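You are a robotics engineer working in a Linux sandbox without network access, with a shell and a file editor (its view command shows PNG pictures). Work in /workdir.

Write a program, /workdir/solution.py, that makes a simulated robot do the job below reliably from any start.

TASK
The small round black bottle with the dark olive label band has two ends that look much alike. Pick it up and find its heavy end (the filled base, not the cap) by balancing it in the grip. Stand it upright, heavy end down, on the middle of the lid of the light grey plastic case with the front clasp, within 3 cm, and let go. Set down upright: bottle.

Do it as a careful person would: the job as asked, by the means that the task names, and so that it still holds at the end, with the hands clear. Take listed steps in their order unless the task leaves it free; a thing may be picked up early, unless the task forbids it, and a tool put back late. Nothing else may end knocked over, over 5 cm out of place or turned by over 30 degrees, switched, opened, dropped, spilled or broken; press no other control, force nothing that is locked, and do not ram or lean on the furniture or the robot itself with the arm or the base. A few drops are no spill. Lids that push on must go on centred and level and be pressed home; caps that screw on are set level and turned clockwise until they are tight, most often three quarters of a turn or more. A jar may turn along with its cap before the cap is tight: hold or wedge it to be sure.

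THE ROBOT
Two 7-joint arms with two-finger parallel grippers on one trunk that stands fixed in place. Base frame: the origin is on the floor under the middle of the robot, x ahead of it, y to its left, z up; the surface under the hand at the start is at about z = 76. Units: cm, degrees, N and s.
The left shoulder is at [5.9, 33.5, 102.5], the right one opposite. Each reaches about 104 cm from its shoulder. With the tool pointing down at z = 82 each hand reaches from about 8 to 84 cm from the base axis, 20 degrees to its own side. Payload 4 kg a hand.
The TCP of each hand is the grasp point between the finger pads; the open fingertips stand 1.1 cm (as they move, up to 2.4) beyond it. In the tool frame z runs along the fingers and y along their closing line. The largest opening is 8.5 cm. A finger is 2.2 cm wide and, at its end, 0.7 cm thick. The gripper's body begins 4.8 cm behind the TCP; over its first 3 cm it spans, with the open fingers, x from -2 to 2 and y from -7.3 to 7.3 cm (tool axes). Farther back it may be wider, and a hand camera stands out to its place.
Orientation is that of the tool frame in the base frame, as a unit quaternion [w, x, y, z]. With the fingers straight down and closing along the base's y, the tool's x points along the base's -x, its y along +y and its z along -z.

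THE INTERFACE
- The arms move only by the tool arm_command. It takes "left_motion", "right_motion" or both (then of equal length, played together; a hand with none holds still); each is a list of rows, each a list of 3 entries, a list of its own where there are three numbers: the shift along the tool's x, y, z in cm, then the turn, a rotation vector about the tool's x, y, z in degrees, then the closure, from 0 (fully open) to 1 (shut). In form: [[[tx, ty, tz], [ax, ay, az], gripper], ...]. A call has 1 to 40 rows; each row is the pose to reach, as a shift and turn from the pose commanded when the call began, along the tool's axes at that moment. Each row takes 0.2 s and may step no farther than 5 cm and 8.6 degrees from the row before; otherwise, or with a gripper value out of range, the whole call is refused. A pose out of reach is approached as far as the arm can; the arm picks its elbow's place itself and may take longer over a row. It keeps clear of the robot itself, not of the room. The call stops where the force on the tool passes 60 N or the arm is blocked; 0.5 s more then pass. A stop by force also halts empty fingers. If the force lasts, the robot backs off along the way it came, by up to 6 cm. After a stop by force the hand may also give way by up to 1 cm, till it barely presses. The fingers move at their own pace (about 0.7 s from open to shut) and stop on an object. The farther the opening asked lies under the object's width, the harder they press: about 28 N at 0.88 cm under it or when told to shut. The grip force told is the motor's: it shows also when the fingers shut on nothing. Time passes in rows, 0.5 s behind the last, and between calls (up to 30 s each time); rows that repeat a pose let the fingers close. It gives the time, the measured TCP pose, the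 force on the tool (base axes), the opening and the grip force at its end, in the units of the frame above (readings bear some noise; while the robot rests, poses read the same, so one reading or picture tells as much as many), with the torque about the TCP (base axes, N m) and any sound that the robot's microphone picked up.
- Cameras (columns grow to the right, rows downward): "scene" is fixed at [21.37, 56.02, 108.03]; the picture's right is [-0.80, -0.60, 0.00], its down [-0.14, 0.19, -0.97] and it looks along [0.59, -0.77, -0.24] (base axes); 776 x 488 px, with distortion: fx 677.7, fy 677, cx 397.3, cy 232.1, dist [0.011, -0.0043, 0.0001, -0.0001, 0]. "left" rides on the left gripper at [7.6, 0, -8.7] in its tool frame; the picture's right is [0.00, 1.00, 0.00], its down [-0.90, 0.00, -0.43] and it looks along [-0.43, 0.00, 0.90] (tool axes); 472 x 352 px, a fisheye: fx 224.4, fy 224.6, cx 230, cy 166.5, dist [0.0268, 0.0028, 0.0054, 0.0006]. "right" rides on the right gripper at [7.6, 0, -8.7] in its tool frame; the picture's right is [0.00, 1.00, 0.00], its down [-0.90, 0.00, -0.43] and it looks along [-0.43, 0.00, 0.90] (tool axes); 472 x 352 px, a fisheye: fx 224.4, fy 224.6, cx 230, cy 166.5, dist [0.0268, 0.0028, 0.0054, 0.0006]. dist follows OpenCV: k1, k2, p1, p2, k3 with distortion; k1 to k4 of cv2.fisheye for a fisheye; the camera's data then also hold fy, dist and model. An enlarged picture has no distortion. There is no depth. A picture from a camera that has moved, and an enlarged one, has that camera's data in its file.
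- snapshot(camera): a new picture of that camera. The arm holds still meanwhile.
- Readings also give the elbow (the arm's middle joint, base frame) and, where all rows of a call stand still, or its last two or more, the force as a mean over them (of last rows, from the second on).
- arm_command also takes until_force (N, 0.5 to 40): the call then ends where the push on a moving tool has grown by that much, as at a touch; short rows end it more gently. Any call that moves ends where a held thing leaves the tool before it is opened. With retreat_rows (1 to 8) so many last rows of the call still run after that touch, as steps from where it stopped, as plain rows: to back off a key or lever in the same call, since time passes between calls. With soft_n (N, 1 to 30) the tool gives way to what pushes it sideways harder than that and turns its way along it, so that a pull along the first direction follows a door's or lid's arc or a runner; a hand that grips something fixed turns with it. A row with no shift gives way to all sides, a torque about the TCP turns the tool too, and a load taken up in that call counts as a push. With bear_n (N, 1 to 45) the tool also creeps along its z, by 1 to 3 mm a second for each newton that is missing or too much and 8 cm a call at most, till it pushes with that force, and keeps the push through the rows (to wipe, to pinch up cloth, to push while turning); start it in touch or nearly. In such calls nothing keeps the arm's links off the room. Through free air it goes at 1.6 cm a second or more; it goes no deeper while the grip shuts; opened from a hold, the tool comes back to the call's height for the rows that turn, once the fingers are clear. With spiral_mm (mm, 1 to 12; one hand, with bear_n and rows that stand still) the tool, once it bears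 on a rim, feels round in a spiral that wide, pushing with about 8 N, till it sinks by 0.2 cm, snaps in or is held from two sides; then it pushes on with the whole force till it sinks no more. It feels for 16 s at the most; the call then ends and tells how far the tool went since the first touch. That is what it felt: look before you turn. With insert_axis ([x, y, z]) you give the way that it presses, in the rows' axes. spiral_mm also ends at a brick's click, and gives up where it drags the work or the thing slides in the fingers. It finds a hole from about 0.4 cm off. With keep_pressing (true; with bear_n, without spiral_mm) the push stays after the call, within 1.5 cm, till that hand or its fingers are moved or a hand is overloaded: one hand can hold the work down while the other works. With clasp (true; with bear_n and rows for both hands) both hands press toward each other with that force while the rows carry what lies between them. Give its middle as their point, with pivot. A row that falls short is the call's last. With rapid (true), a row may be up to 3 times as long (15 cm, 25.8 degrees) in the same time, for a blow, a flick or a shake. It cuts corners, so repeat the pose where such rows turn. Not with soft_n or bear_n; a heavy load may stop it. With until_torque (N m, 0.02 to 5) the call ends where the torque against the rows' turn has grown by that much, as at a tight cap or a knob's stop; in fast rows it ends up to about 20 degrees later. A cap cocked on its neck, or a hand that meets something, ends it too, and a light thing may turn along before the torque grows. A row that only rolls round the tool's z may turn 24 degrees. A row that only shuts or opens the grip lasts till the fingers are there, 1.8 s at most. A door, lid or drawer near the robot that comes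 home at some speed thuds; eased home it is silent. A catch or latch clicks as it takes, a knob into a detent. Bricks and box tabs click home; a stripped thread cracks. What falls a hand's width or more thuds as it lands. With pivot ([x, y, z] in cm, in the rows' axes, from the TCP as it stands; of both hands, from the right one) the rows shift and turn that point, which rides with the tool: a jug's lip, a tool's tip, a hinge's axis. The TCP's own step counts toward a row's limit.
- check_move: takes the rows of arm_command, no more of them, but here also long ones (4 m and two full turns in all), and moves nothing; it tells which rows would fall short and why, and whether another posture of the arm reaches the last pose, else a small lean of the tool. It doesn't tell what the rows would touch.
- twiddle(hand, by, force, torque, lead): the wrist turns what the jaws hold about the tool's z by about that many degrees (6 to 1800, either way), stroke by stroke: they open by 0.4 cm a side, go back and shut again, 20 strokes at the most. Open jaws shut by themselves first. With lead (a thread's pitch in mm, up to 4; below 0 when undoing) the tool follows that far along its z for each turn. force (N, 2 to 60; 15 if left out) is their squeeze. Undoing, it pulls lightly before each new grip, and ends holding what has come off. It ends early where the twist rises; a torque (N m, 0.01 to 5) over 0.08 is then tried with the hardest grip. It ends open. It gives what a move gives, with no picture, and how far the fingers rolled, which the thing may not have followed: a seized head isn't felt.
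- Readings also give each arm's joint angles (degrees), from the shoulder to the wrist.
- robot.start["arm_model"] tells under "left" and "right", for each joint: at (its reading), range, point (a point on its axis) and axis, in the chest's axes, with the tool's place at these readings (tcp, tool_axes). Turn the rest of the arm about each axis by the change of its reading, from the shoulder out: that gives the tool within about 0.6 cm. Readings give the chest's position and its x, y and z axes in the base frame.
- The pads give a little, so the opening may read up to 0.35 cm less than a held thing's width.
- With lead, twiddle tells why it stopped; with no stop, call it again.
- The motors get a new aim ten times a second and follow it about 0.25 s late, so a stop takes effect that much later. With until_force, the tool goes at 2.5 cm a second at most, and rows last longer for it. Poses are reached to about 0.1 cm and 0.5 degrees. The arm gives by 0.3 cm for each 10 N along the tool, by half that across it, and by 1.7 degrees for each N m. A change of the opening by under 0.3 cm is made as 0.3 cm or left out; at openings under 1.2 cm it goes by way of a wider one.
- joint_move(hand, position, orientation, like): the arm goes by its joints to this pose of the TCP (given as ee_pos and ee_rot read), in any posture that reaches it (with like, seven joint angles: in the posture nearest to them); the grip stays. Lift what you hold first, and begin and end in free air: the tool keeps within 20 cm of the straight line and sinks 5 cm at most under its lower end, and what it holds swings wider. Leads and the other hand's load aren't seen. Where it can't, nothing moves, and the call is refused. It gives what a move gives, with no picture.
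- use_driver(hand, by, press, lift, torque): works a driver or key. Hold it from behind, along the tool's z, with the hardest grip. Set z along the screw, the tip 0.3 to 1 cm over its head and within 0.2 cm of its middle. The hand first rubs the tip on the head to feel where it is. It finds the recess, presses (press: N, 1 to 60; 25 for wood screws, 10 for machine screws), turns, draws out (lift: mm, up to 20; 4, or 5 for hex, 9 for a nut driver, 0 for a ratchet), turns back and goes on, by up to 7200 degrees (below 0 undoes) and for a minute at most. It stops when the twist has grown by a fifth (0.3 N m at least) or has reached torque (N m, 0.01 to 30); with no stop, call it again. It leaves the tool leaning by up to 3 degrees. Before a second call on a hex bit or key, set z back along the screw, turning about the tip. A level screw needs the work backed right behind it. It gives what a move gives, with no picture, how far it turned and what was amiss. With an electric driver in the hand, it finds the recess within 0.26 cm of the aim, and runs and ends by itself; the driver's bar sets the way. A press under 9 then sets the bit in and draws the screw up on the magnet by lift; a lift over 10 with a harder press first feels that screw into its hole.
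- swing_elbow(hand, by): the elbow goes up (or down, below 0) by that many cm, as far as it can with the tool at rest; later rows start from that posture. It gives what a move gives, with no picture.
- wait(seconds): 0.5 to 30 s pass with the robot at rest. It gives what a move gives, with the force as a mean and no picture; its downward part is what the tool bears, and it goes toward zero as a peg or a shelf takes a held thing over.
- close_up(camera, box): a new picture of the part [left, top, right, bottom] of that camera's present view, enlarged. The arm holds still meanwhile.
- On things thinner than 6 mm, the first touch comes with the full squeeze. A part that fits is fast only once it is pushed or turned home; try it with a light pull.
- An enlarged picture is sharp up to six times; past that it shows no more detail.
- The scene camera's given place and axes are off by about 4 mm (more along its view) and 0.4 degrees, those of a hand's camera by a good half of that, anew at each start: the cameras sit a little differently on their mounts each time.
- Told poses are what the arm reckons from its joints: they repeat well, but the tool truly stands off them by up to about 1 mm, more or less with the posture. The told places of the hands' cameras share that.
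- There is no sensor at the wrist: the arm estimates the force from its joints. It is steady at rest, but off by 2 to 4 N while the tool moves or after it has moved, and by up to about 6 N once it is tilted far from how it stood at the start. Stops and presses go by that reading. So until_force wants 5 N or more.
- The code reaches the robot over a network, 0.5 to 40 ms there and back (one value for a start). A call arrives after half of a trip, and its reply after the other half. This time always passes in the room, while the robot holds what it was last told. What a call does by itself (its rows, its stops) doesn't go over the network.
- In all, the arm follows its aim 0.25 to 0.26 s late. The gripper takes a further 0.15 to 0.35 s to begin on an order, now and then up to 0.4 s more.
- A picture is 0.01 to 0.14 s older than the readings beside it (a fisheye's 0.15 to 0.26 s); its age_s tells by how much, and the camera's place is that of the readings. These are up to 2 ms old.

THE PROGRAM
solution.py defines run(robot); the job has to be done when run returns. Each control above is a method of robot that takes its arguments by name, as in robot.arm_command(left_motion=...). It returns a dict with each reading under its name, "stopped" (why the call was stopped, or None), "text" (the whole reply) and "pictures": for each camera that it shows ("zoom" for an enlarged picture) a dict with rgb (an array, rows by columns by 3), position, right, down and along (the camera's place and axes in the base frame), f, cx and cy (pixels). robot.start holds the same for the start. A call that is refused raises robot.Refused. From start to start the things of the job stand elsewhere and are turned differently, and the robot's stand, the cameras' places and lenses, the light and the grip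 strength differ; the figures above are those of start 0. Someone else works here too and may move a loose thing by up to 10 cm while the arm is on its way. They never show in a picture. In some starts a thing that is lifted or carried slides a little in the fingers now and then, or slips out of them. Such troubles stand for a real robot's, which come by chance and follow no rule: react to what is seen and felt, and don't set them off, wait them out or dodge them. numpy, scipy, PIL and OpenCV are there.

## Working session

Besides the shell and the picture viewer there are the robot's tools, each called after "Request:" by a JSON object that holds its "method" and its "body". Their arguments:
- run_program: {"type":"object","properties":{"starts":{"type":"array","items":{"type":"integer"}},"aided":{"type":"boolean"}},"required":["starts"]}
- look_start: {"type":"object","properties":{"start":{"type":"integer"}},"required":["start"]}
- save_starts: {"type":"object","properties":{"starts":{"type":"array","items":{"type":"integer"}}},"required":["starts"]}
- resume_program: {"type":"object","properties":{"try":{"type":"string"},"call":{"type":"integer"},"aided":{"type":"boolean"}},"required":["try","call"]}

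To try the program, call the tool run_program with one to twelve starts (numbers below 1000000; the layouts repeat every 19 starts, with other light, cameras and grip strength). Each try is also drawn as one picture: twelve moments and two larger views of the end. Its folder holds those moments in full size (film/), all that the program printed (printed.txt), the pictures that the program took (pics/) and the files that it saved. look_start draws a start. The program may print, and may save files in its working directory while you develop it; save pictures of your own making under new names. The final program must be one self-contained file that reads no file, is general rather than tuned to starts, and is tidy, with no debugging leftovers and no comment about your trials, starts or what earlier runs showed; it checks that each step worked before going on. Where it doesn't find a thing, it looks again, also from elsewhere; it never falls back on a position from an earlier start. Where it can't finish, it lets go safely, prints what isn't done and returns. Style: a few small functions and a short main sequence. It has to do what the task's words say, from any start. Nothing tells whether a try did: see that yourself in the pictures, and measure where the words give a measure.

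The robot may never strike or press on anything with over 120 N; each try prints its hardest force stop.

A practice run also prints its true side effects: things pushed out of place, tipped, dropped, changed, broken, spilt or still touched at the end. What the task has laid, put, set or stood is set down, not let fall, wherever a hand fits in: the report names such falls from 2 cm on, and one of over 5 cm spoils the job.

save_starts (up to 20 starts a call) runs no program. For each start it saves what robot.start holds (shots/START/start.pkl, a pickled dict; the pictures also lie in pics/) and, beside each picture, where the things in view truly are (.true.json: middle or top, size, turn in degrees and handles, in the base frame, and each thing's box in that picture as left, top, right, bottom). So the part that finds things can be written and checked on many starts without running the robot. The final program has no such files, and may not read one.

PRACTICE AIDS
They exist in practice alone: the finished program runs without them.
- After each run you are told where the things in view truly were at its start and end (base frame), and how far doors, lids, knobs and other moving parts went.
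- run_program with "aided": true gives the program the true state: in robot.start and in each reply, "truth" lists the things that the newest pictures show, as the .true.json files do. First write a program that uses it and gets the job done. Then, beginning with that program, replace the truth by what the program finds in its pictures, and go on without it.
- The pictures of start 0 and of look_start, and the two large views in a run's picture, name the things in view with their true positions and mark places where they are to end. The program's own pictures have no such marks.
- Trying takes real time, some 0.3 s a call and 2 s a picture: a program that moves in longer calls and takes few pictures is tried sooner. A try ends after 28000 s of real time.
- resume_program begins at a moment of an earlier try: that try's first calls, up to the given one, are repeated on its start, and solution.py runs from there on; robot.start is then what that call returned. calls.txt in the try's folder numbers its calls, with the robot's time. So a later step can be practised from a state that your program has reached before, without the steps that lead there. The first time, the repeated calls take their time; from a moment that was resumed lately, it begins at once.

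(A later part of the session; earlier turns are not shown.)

View /tmp/m0.png

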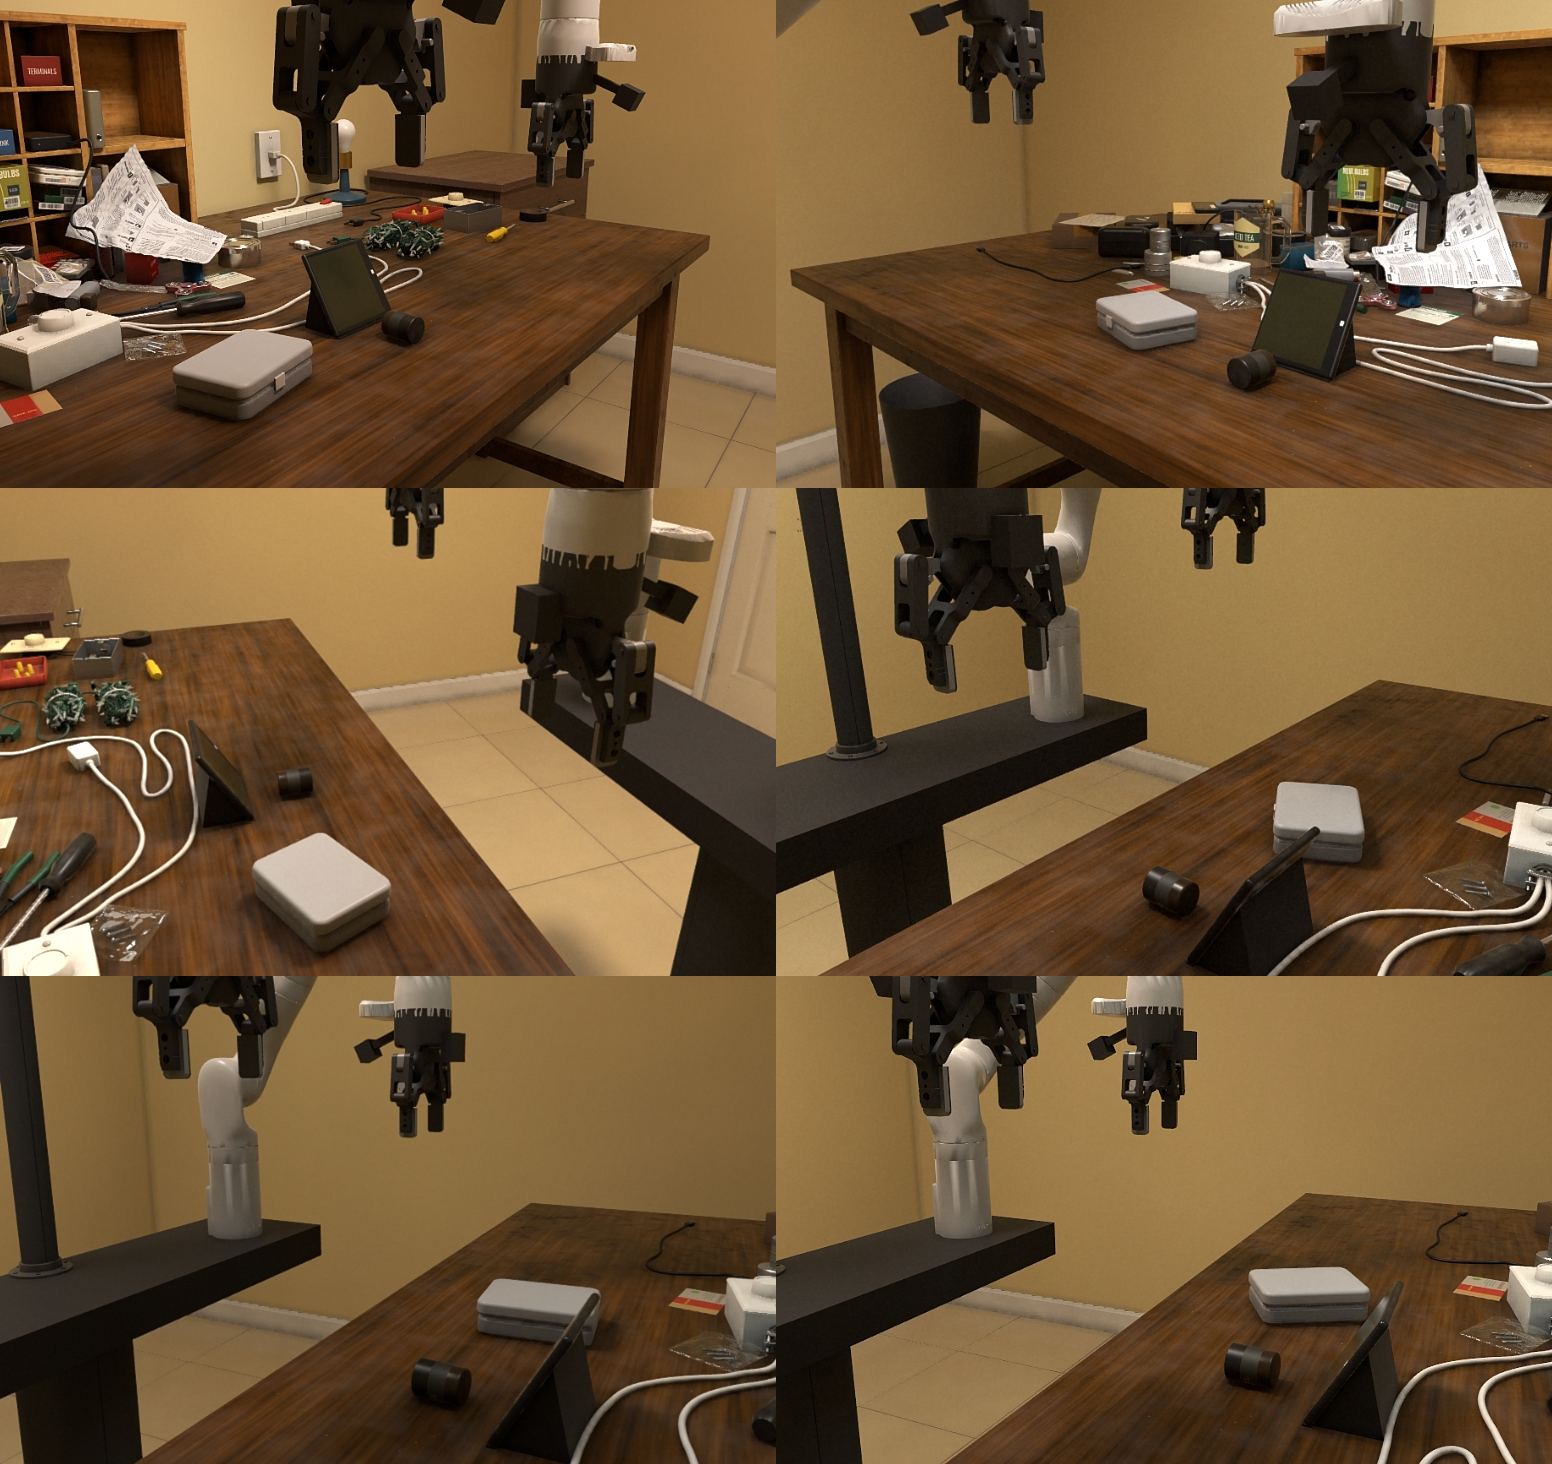

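View /tmp/m1.png

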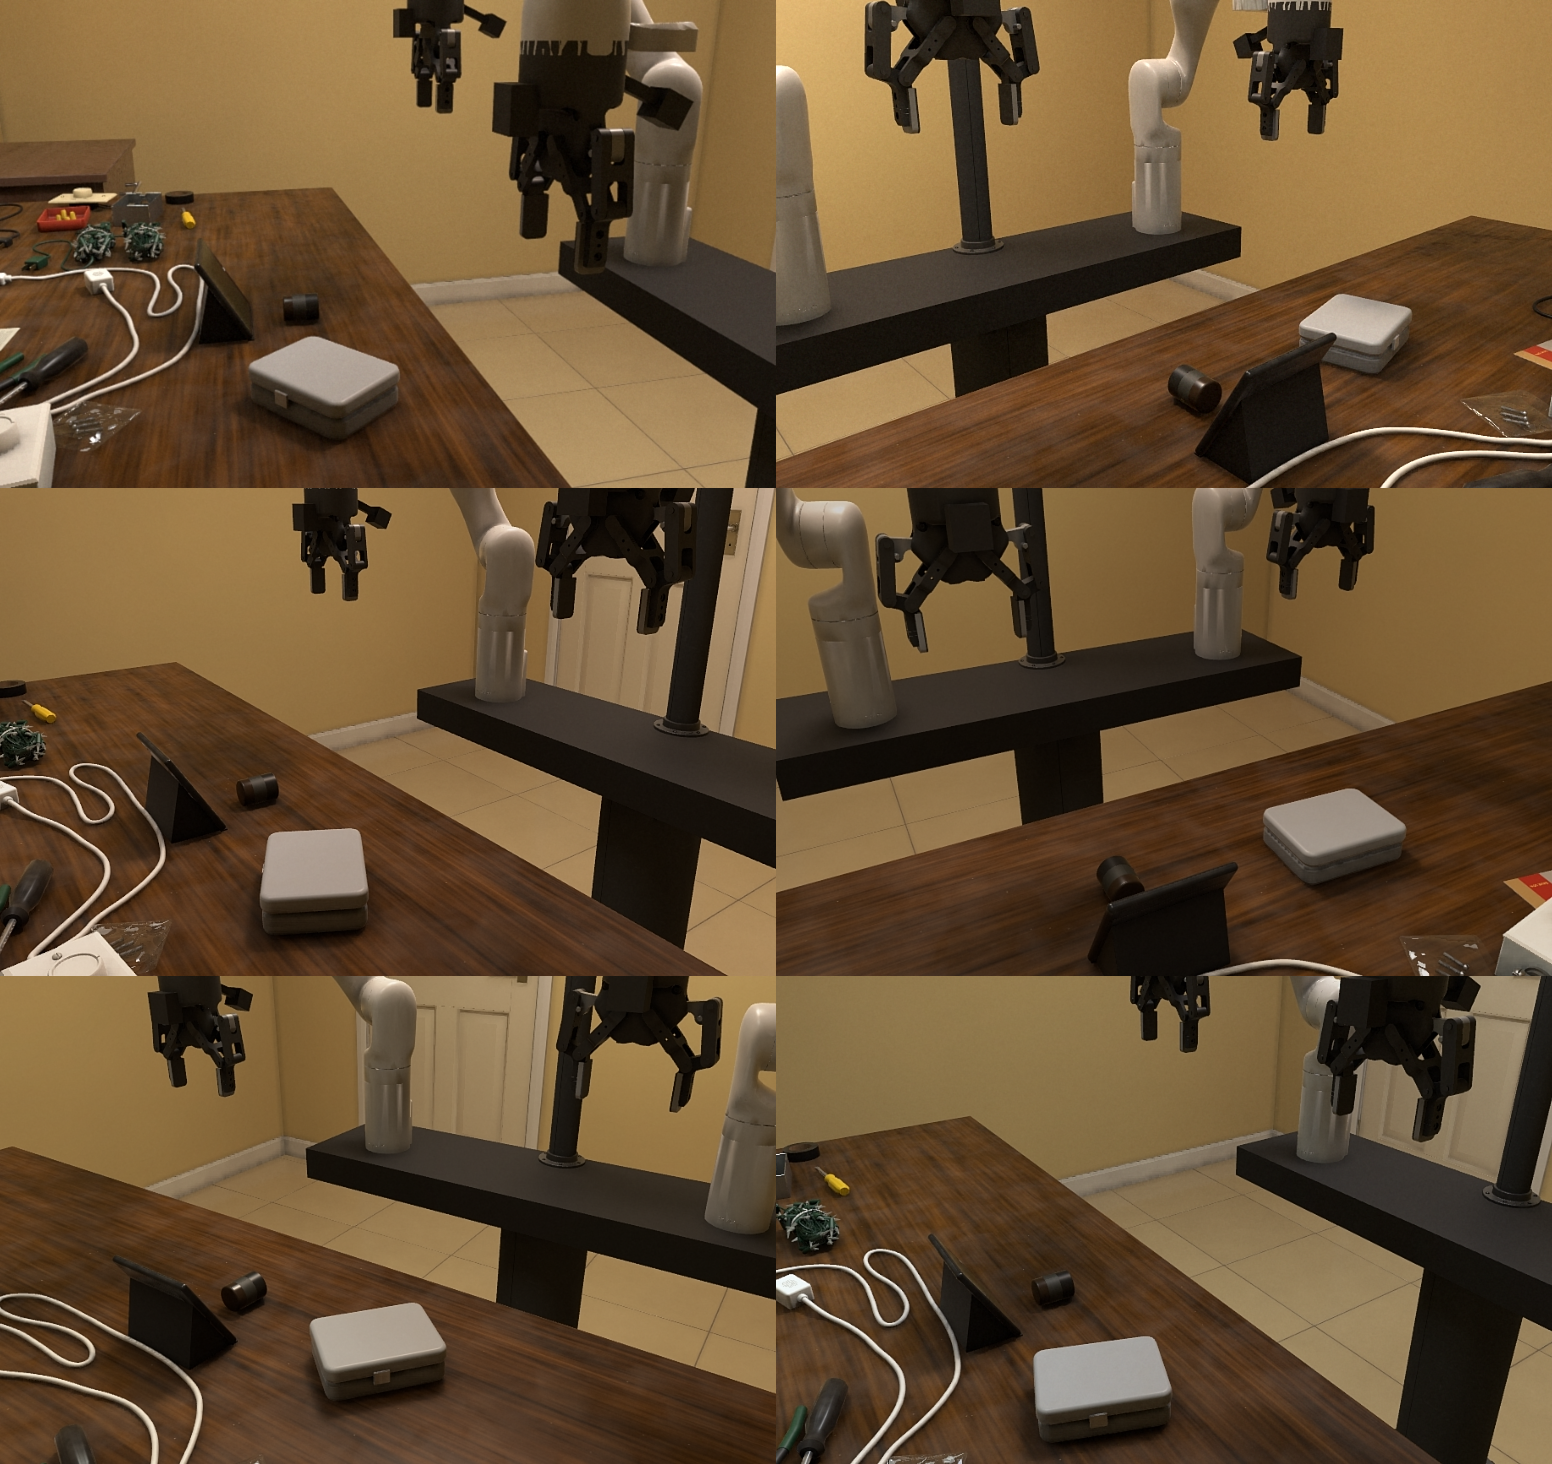

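View /tmp/m2.png

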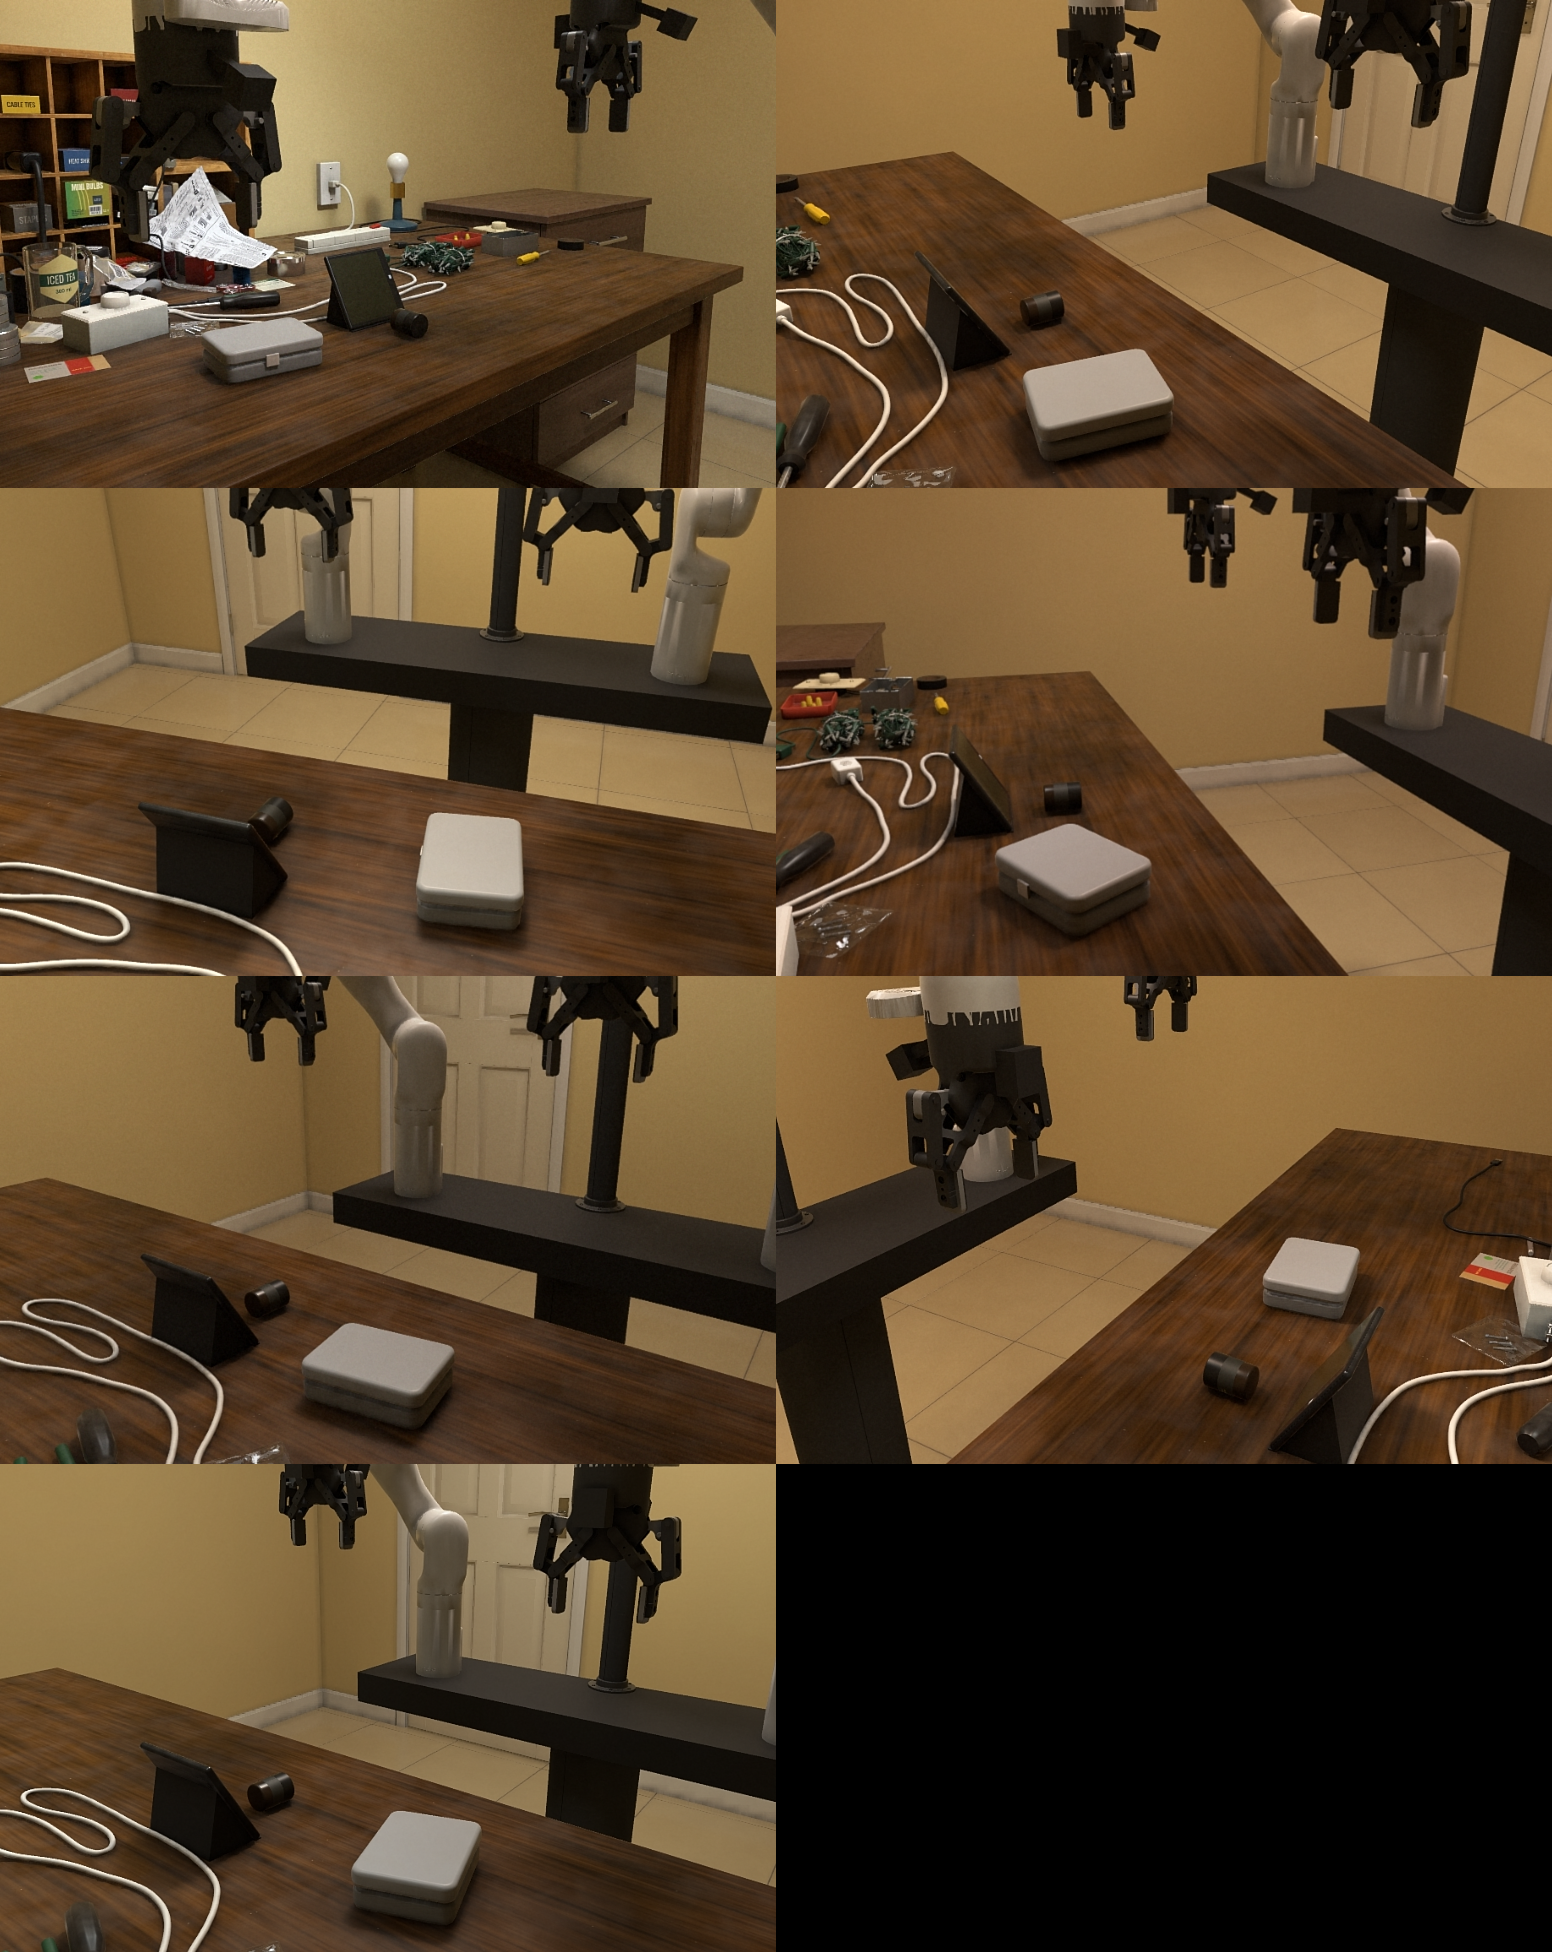

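```bash
cd /workdir; python3 -c "
from PIL import Image
W=Image.new('RGB',(472*4,352*3))
for i,s in enumerate(range(6)):
    for j,c in enumerate(['left','right']):
        k=2*i+j
        W.paste(Image.open(f'/workdir/shots/{s}/pics/000_{c}.png'),(472*(k%4),352*(k//4)))
W.save('/tmp/h.png')
"
```

```text
(no output)
```

View /tmp/h.png

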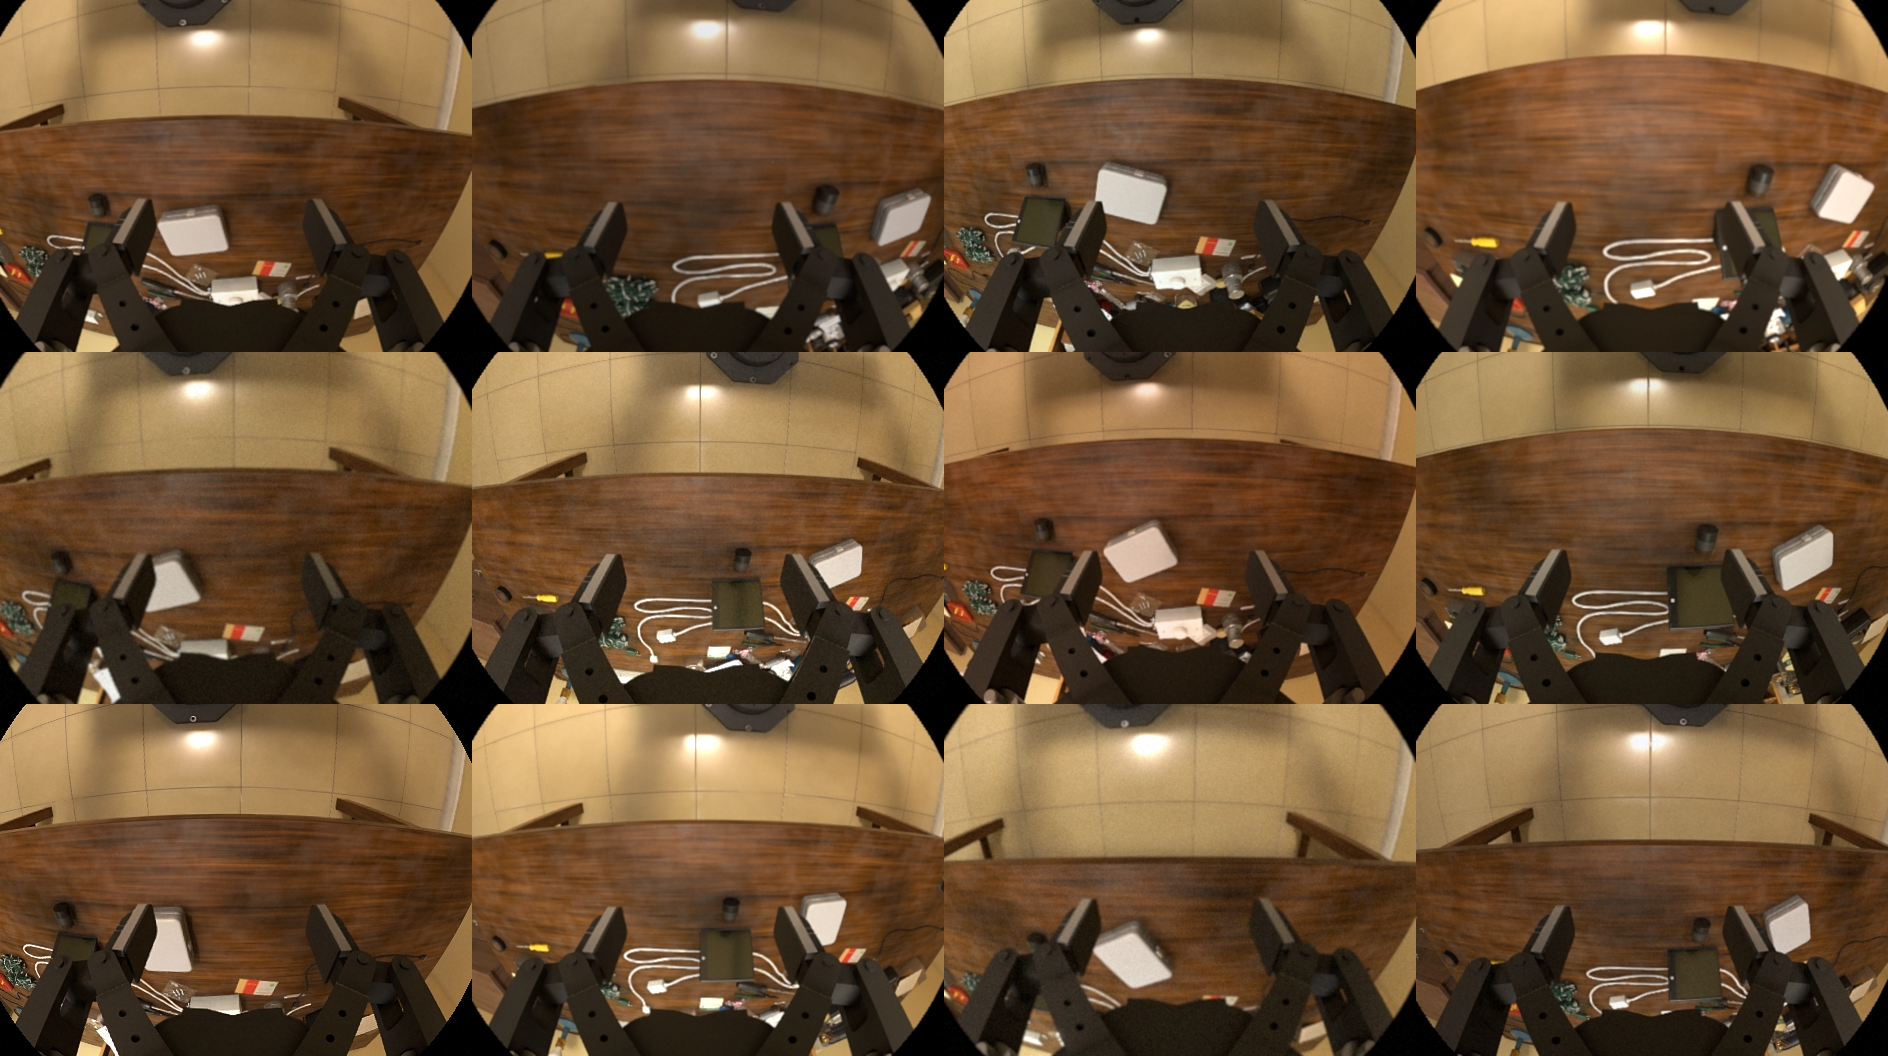

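```bash
mkdir -p /workdir/dev && cd /workdir/dev && cat > lib.py <<'EOF'
import numpy as np, pickle
from scipy.spatial.transform import Rotation as Rot
DOWN = np.diag([-1.0, 1.0, -1.0])
def rot(axis, deg):
    return Rot.from_rotvec(np.radians(deg) * np.asarray(axis, float)).as_matrix()
class Arm:
    def __init__(s, robot, hand):
        s.robot, s.hand, s.last, s.grip = robot, hand, robot.start, 0.0
        s.log=[]
    def read(s, k): return np.array(s.last[f"{s.hand}_{k}"], float)
    @property
    def pos(s): return s.read("ee_pos")
    @property
    def R(s):
        w, x, y, z = s.read("ee_rot"); return Rot.from_quat([x, y, z, w]).as_matrix()
    def rows(s, rows, **kw):
        s.last = s.robot.arm_command(**{f"{s.hand}_motion": rows}, **kw); return s.last
    def move(s, pos=None, R=None, grip=None, step=3.0, turn=7.0, hold=0, **kw):
        p0, R0 = s.pos, s.R
        pos = p0 if pos is None else np.asarray(pos, float); R = R0 if R is None else R
        if grip is not None: s.grip = grip
        d = R0.T @ (pos - p0); rv = np.degrees(Rot.from_matrix(R0.T @ R).as_rotvec())
        n = int(min(40-hold,max(1, np.ceil(np.linalg.norm(d) / step), np.ceil(np.linalg.norm(rv) / turn))))
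        rows = [[(d * k / n).tolist(), (rv * k / n).tolist(), s.grip] for k in range(1, n + 1)]
        return s.rows(rows + [rows[-1]] * hold, **kw)
    def fingers(s, grip, n=1):
        s.grip = grip
        return s.rows([[[0, 0, 0], [0, 0, 0], grip]] * n)
    def wait(s, t):
        s.last = s.robot.wait(seconds=t); return s.last
    def show(s, tag=""):
        print(tag, "t", s.last["t"], "p", s.pos, "F", s.read("force"), "M", s.read("moment"), "w", s.read("width"), "gf", s.read("grip_force"), s.last["stopped"])
def thing(r, name):
    for t in r.get("truth", []):
        if t["name"] == name: return t
EOF
cat > e1.py <<'EOF'
def run(robot):
    a = Arm(robot, "right")
    print(type(robot.start["truth"]), robot.start["truth"])
    tr = robot.start["truth"]
    if isinstance(tr, dict): tr = tr["things"]
    T = {t["name"]: t for t in tr}
    b = np.array(T["flux bottle"]["centre"]); c = np.array(T["flux bottle cap"]["centre"])
    u = (b - c); u[2] = 0; u /= np.linalg.norm(u)
    mid = b - 0.2 * u
    R = rot([0, 0, 1], -3) @ DOWN
    r = a.move(mid + [0, 0, 12], R); print(r["text"]); print(r.keys(), r["pictures"].keys())
    robot.close_up(camera="right", box=[170, 150, 290, 270])
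    r = a.move(mid + [0, 0, 5], R)
    robot.close_up(camera="right", box=[170, 150, 290, 270])
    a.move(mid + [0, 0, 0.6], R); a.show("down")
    a.move(mid + [0, 0, 4], R); a.show("up empty")
    for t in (0.5, 0.5, 2, 2, 10, 10, 30):
        r = a.wait(t); a.show(f"wait {t}")
    print(r["text"])
    a.move(mid + [0, 0, 0.6], R); a.show("down")
    for t in (2, 10, 30):
        r = a.wait(t); a.show(f"wait {t}")
    r = a.fingers(1.0); a.show("shut"); print(r["text"])
    a.move(mid + [0, 0, 4], R); a.show("up full")
    for t in (0.5, 0.5, 2, 2, 10, 10, 30):
        r = a.wait(t); a.show(f"wait {t}")
    robot.close_up(camera="right", box=[150, 130, 310, 290])
    a.move(mid + [0, 0, 0.6], R); a.show("down")
    a.fingers(0.0); a.show("open")
    a.move(mid + [0, 0, 4], R); a.show("up empty")
    for t in (2, 10, 30):
        r = a.wait(t); a.show(f"wait {t}")
EOF
cat lib.py e1.py > ../solution.py
```

```text
(no output)
```

Request:
{"method": "run_program", "body": {"starts": [0], "aided": true}}

```text
start 0: the program ran to its end; ended at 219 s after 33 calls; force stops 0; side effects: none; picture: runs/002_start0/film.png
truly, at the start (base frame, cm): flux bottle middle [68.1, -6.6, 77.6], turned -93.0 degrees; socket set case middle [72.8, 14.0, 78.0], turned -79.0 degrees; flux bottle cap middle [66.5, -6.5, 77.7], turned -93.0 degrees; desk display middle [77.0, -7.0, 81.0], turned -91.0 degrees; extension cord middle [87.0, -15.3, 76.4]; string light bundle middle [89.6, -41.2, 78.2], turned -78.0 degrees; extension cord socket middle [94.2, -24.4, 77.2], turned 20.0 degrees
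truly, at the end (base frame, cm): flux bottle middle [68.9, -7.4, 77.7], turned -92.0 degrees; socket set case middle [72.8, 14.0, 78.0], turned -79.0 degrees; flux bottle cap middle [67.3, -7.3, 77.7], turned -92.0 degrees; desk display middle [77.0, -7.0, 81.0], turned -91.0 degrees; extension cord middle [87.0, -15.3, 76.4]; extension cord middle [91.0, -1.7, 76.6]; long screwdriver middle [97.4, 8.0, 77.1], turned 67.0 degrees; screw bag middle [89.5, 13.9, 76.5], its own corners [[84.8, 12.5, 76.5], [90.9, 9.2, 76.4], [94.0, 15.1, 76.5], [88.1, 18.3, 76.6]], 100% lying open; mounting screw middle [90.2, 12.8, 76.2], turned 18.0 degrees; mounting screw middle [89.7, 13.7, 76.3], turned 13.0 degrees; mounting screw middle [89.3, 14.7, 76.3], turned 6.0 degrees; extension cord socket middle [94.2, -24.4, 77.2], turned 20.0 degrees; wire stripper middle [99.6, 4.9, 76.5], turned 68.0 degrees; wire stripper handle middle [100.6, 2.1, 76.5], turned to 0.0 degrees (shut 0.0, open 18.0); spinner wheel middle [104.3, -1.6, 76.7], turned to -0.0 degrees (shut 0.0, open 360.0); fidget spinner middle [104.3, -1.6, 76.7], turned 14.0 degrees
truly, parts that move: wire stripper handle turns from 0 (shut) to 18 (open) degrees: 0 at the start, 0 to 0 on the way, 0 at the end; spinner wheel turns from 0 (shut) to 360 (open) degrees: -0 at the start, -0 to -0 on the way, -0 at the end
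 0.06  0.1 ] w 8.53 gf 0.0 None
wait 30 t 109.8 p [67.92 -6.66 78.2 ] F [ 0.1  1.5 -1.2] M [-0.26  0.1   0.09] w 8.53 gf 0.0 None
shut t 111.1 p [67.93 -6.67 78.33] F [-0.7 -0.6  0.9] M [-0.14  0.07  0.02] w 3.26 gf 27.1 None
t: 111.1
left_ee_pos: [50.15, 21.01, 102.56]
left_ee_rot: [0.0, 0.0, 1.0, 0.0]
left_force: [0.1, -0.1, 0.0]
left_mean force: [0.05, -0.03, -0.01]
left_moment: [0.04, 0.04, -0.1]
left_width: 8.53
left_grip_force: 0.0
left_joint angles: [-9.5, 26.0, -38.2, 82.6, 16.2, 76.9, 150.5]
left_elbow: [23.79, 36.71, 140.49]
right_ee_pos: [67.93, -6.67, 78.33]
right_ee_rot: [0.001, 0.026, 1.0, 0.0]
right_force: [-0.7, -0.6, 0.9]
right_mean force: [-0.16, 0.59, -0.17]
right_moment: [-0.14, 0.07, 0.02]
right_width: 3.26
right_grip_force: 27.1
right_joint angles: [9.8, 70.7, -44.2, 45.7, 42.9, 75.2, 136.1]
right_elbow: [45.11, -27.01, 116.78]
right joints allow a turn about the tool's z of: [340.0, -40.0]
chest position: [-0.01, -0.0, 102.48]
chest axes: [[1.0, 0.0, 0.0001], [0.0, 1.0, 0.0], [-0.0001, 0.0, 1.0]]
up full t 112.3 p [67.9  -6.54 81.71] F [0.8 1.2 2.5] M [-0.2   0.21  0.03] w 0.0 gf 21.1 stopped in row 2 (right hand): the held thing left the tool; the commanded pose is now the measured one
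wait 0.5 t 113.3 p [67.9  -6.53 81.71] F [ 0.7  0.8 -0.8] M [-0.18  0.18  0.03] w 0.0 gf 20.5 None
wait 0.5 t 114.3 p [67.9  -6.53 81.71] F [ 0.6  0.8 -1. ] M [-0.17  0.17  0.03] w 0.0 gf 20.6 None
wait 2 t 116.9 p [67.9  -6.53 81.72] F [ 0.6  0.9 -1. ] M [-0.19  0.18  0.04] w 0.0 gf 20.6 None
wait 2 t 119.4 p [67.9  -6.53 81.72] F [ 0.6  0.9 -1. ] M [-0.18  0.2   0.04] w 0.0 gf 18.1 None
wait 10 t 129.9 p [67.9  -6.53 81.71] F [ 0.4  0.9 -1. ] M [-0.18  0.18  0.04] w 0.0 gf 18.2 None
wait 10 t 140.4 p [67.9  -6.53 81.71] F [ 0.4  0.8 -0.9] M [-0.18  0.19  0.03] w 0.0 gf 18.3 None
wait 30 t 170.9 p [67.9  -6.53 81.71] F [ 0.3  0.6 -0.9] M [-0.16  0.18  0.03] w 0.0 gf 17.6 None
down t 171.9 p [67.96 -5.66 81.65] F [-12.    3.7  42.4] M [-0.19  0.33 -0.03] w 0.0 gf 20.2 None
open t 174.5 p [67.98 -5.57 81.76] F [ 0.4  0.5 -1.4] M [-0.12  0.08  0.09] w 8.47 gf 0.0 None
up empty t 175.4 p [67.77 -7.6  78.06] F [ 0.   1.5 -0.7] M [-0.26  0.11  0.07] w 8.47 gf 0.0 None
wait 2 t 177.9 p [67.78 -7.6  78.06] F [ 1.2  0.9 -0.8] M [-0.18  0.26  0.02] w 8.47 gf 0.1 None
wait 10 t 188.4 p [67.78 -7.6  78.06] F [ 1.3  0.9 -0.8] M [-0.17  0.28  0.03] w 8.47 gf 0.0 None
wait 30 t 218.9 p [67.79 -7.6  78.06] F [ 1.4  0.9 -0.8] M [-0.17  0.29  0.02] w 8.47 gf 0.1 None
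```

```bash
cd /workdir/runs/002_start0; cut -c1-200 printed.txt | head -90; ls pics film
```

```text
<class 'list'> [{'name': 'flux bottle', 'centre': [68.1, -6.6, 77.6], 'size': [3.3, 3.3, 4.0], 'yaw': -93.0, 'tilt': 89, 'foot_top_z': [75.7, 79.6]}, {'name': 'socket set case', 'centre': [72.8, 14.0,
t: 2.9
left_ee_pos: [50.16, 21.01, 102.56]
left_ee_rot: [0.0, 0.0, 1.0, 0.0]
left_force: [0.1, 0.1, 0.0]
left_moment: [-0.04, 0.05, -0.04]
left_width: 8.53
left_grip_force: 0.1
left_joint angles: [-9.5, 26.1, -38.2, 82.6, 16.2, 76.9, 150.5]
left_elbow: [23.79, 36.71, 140.49]
right_ee_pos: [67.95, -6.66, 89.63]
right_ee_rot: [0.002, 0.027, 1.0, 0.0]
right_force: [-0.1, 0.9, -1.1]
right_moment: [-0.31, 0.03, 0.13]
right_width: 8.53
right_grip_force: 0.1
right_joint angles: [11.8, 64.3, -45.6, 36.8, 40.3, 88.1, 139.8]
right_elbow: [43.1, -26.01, 121.11]
right joints allow a turn about the tool's z of: [330.0, -40.0]
chest position: [-0.0, -0.0, 102.48]
chest axes: [[1.0, 0.0, 0.0], [0.0, 1.0, 0.0], [0.0, 0.0, 1.0]]
dict_keys(['stopped', 'text', 't', 'left_ee_pos', 'left_ee_rot', 'left_force', 'left_moment', 'left_width', 'left_grip_force', 'left_joint angles', 'left_elbow', 'right_ee_pos', 'right_ee_rot', 'right
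down t 5.7 p [67.9  -6.64 78.27] F [ 0.3  1.7 -0.4] M [-0.27 -0.02  0.08] w 8.53 gf 0.1 None
up empty t 6.7 p [67.9  -6.57 81.57] F [ 0.4  0.6 -0.2] M [-0.22  0.01  0.01] w 8.53 gf 0.1 None
wait 0.5 t 7.7 p [67.89 -6.53 81.56] F [ 0.5  0.3 -0.3] M [-0.2   0.02 -0.01] w 8.53 gf 0.0 None
wait 0.5 t 8.7 p [67.9  -6.53 81.57] F [ 0.5  0.3 -0.2] M [-0.19  0.04 -0.01] w 8.53 gf 0.0 None
wait 2 t 11.2 p [67.9  -6.53 81.57] F [ 0.4  0.3 -0.3] M [-0.2   0.02 -0.01] w 8.53 gf 0.1 None
wait 2 t 13.7 p [67.9  -6.53 81.57] F [ 0.4  0.3 -0.2] M [-0.2   0.02 -0.01] w 8.53 gf 0.1 None
wait 10 t 24.3 p [67.9  -6.53 81.57] F [ 0.4  0.4 -0.3] M [-0.22  0.02  0.  ] w 8.53 gf 0.0 None
wait 10 t 34.8 p [67.9  -6.53 81.57] F [ 0.4  0.5 -0.3] M [-0.23  0.03  0.  ] w 8.53 gf 0.1 None
wait 30 t 65.3 p [67.9  -6.53 81.57] F [ 0.3  0.5 -0.4] M [-0.22  0.04  0.  ] w 8.53 gf 0.0 None
t: 65.3
left_ee_pos: [50.15, 21.01, 102.56]
left_ee_rot: [0.0, 0.0, 1.0, 0.0]
left_force: [0.1, 0.0, -0.1]
left_mean force: [0.0, -0.04, -0.22]
left_moment: [0.04, 0.05, -0.12]
left_width: 8.53
left_grip_force: 0.1
left_joint angles: [-9.5, 26.0, -38.2, 82.6, 16.2, 76.9, 150.5]
left_elbow: [23.79, 36.71, 140.49]
right_ee_pos: [67.9, -6.53, 81.57]
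right_ee_rot: [0.002, 0.026, 1.0, 0.0]
right_force: [0.3, 0.5, -0.4]
right_mean force: [0.35, 0.48, -0.39]
right_moment: [-0.22, 0.04, 0.0]
right_width: 8.53
right_grip_force: 0.0
right_joint angles: [10.0, 68.5, -45.0, 44.3, 42.4, 78.4, 136.7]
right_elbow: [44.51, -26.9, 118.3]
chest position: [-0.0, -0.0, 102.48]
chest axes: [[1.0, 0.0, 0.0], [0.0, 1.0, 0.0], [0.0, 0.0, 1.0]]
down t 66.2 p [67.92 -6.65 78.23] F [-0.4  0.8 -1.5] M [-0.19  0.01  0.12] w 8.53 gf 0.1 None
wait 2 t 68.7 p [67.92 -6.66 78.19] F [ 0.   1.5 -1.2] M [-0.27  0.06  0.09] w 8.53 gf 0.1 None
wait 10 t 79.3 p [67.92 -6.66 78.2 ] F [ 0.   1.6 -1.2] M [-0.27  0.06  0.1 ] w 8.53 gf 0.0 None
wait 30 t 109.8 p [67.92 -6.66 78.2 ] F [ 0.1  1.5 -1.2] M [-0.26  0.1   0.09] w 8.53 gf 0.0 None
shut t 111.1 p [67.93 -6.67 78.33] F [-0.7 -0.6  0.9] M [-0.14  0.07  0.02] w 3.26 gf 27.1 None
t: 111.1
left_ee_pos: [50.15, 21.01, 102.56]
left_ee_rot: [0.0, 0.0, 1.0, 0.0]
left_force: [0.1, -0.1, 0.0]
left_mean force: [0.05, -0.03, -0.01]
left_moment: [0.04, 0.04, -0.1]
left_width: 8.53
left_grip_force: 0.0
left_joint angles: [-9.5, 26.0, -38.2, 82.6, 16.2, 76.9, 150.5]
left_elbow: [23.79, 36.71, 140.49]
right_ee_pos: [67.93, -6.67, 78.33]
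right_ee_rot: [0.001, 0.026, 1.0, 0.0]
right_force: [-0.7, -0.6, 0.9]
right_mean force: [-0.16, 0.59, -0.17]
right_moment: [-0.14, 0.07, 0.02]
right_width: 3.26
right_grip_force: 27.1
right_joint angles: [9.8, 70.7, -44.2, 45.7, 42.9, 75.2, 136.1]
right_elbow: [45.11, -27.01, 116.78]
right joints allow a turn about the tool's z of: [340.0, -40.0]
chest position: [-0.01, -0.0, 102.48]
chest axes: [[1.0, 0.0, 0.0001], [0.0, 1.0, 0.0], [-0.0001, 0.0, 1.0]]
up full t 112.3 p [67.9  -6.54 81.71] F [0.8 1.2 2.5] M [-0.2   0.21  0.03] w 0.0 gf 21.1 stopped in row 2 (right hand): the held thing left the tool; the commanded pose is now the measured one
wait 0.5 t 113.3 p [67.9  -6.53 81.71] F [ 0.7  0.8 -0.8] M [-0.18  0.18  0.03] w 0.0 gf 20.5 None
wait 0.5 t 114.3 p [67.9  -6.53 81.71] F [ 0.6  0.8 -1. ] M [-0.17  0.17  0.03] w 0.0 gf 20.6 None
wait 2 t 116.9 p [67.9  -6.53 81.72] F [ 0.6  0.9 -1. ] M [-0.19  0.18  0.04] w 0.0 gf 20.6 None
wait 2 t 119.4 p [67.9  -6.53 81.72] F [ 0.6  0.9 -1. ] M [-0.18  0.2   0.04] w 0.0 gf 18.1 None
wait 10 t 129.9 p [67.9  -6.53 81.71] F [ 0.4  0.9 -1. ] M [-0.18  0.18  0.04] w 0.0 gf 18.2 None
wait 10 t 140.4 p [67.9  -6.53 81.71] F [ 0.4  0.8 -0.9] M [-0.18  0.19  0.03] w 0.0 gf 18.3 None
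wait 30 t 170.9 p [67.9  -6.53 81.71] F [ 0.3  0.6 -0.9] M [-0.16  0.18  0.03] w 0.0 gf 17.6 None
down t 171.9 p [67.96 -5.66 81.65] F [-12.    3.7  42.4] M [-0.19  0.33 -0.03] w 0.0 gf 20.2 None
open t 174.5 p [67.98 -5.57 81.76] F [ 0.4  0.5 -1.4] M [-0.12  0.08  0.09] w 8.47 gf 0.0 None
up empty t 175.4 p [67.77 -7.6  78.06] F [ 0.   1.5 -0.7] M [-0.26  0.11  0.07] w 8.47 gf 0.0 None
film:
00_0s.png
01_6s.png
02_24s.png
03_35s.png
04_65s.png
05_79s.png
06_117s.png
07_130s.png
08_140s.png
09_171s.png
10_219s.png
11_219s.png

pics:
000_left.json
000_left.png
000_right.json
000_right.png
000_scene.json
000_scene.png
002_zoom.json
002_zoom.png
004_zoom.json
004_zoom.png
038_zoom.json
038_zoom.png
```

View /workdir/runs/002_start0/film.png

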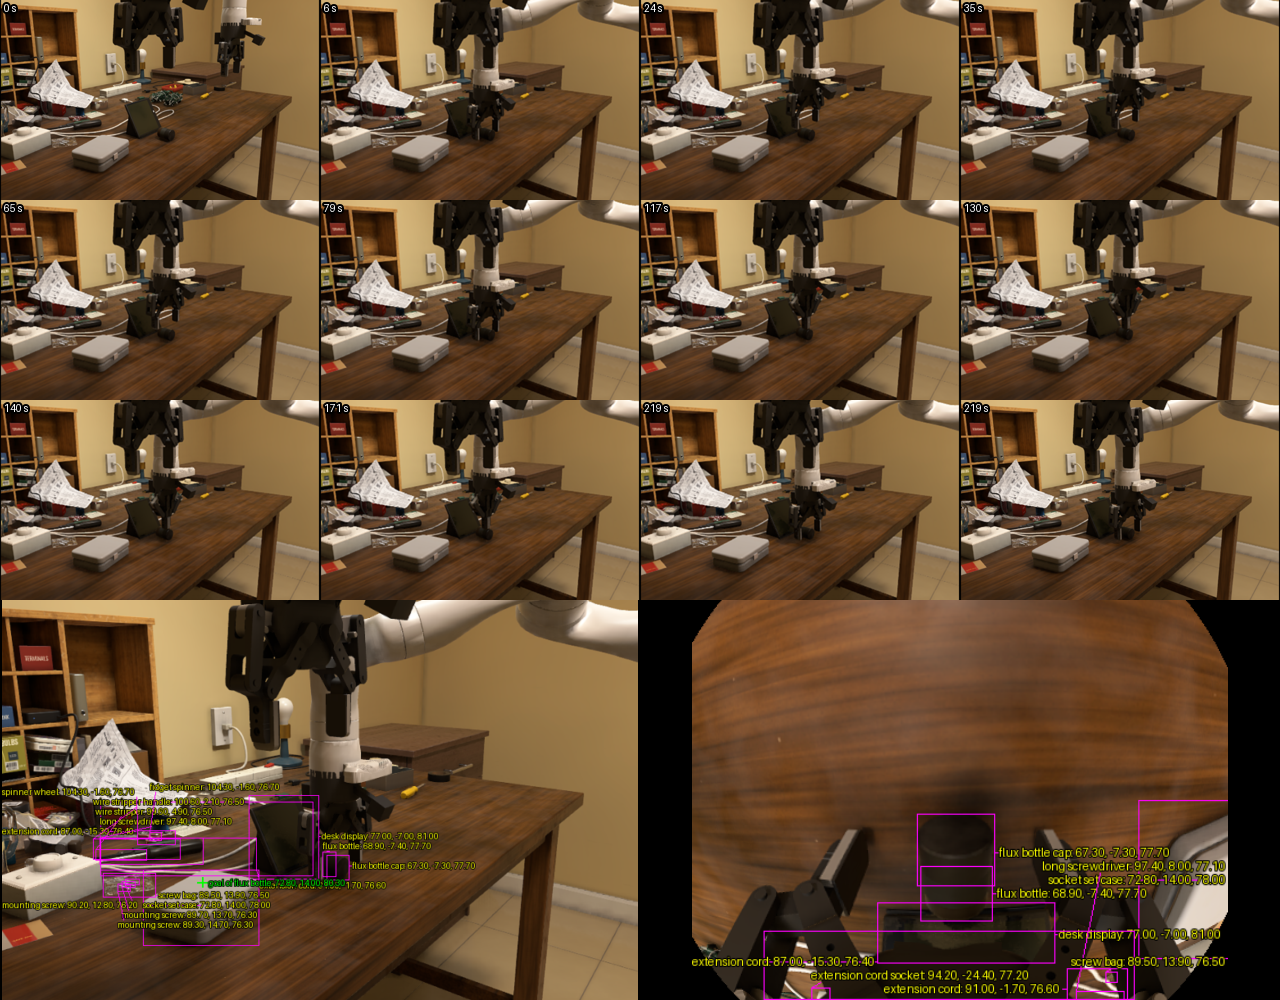

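```bash
cd /workdir/runs/002_start0; cat pics/002_zoom.json; echo; cat calls.txt | cut -c1-160 | head -8; python3 -c "
from PIL import Image
ims=[Image.open(f'pics/{n}_zoom.png') for n in ('002','004','038')]
print([i.size for i in ims])
W=Image.new('RGB',(sum(i.width for i in ims),max(i.height for i in ims)));x=0
for i in ims: W.paste(i,(x,0)); x+=i.width
W.save('/tmp/a.png')"
```

```text
{"position": [60.39, -6.23, 98.35], "right": [0.0548, 0.9985, 0.0001], "down": [0.8997, -0.0494, 0.4339], "along": [0.4332, -0.0237, -0.901], "f": 804.9, "cx": 235.8, "cy": 62.7, "age_s": 0.188}
1 2.9 s arm_command
2 2.9 s close_up
3 4.8 s arm_command
4 4.8 s close_up
5 5.7 s arm_command
6 6.7 s arm_command
7 7.7 s wait
8 8.7 s wait
[(472, 472), (472, 472), (472, 472)]
```

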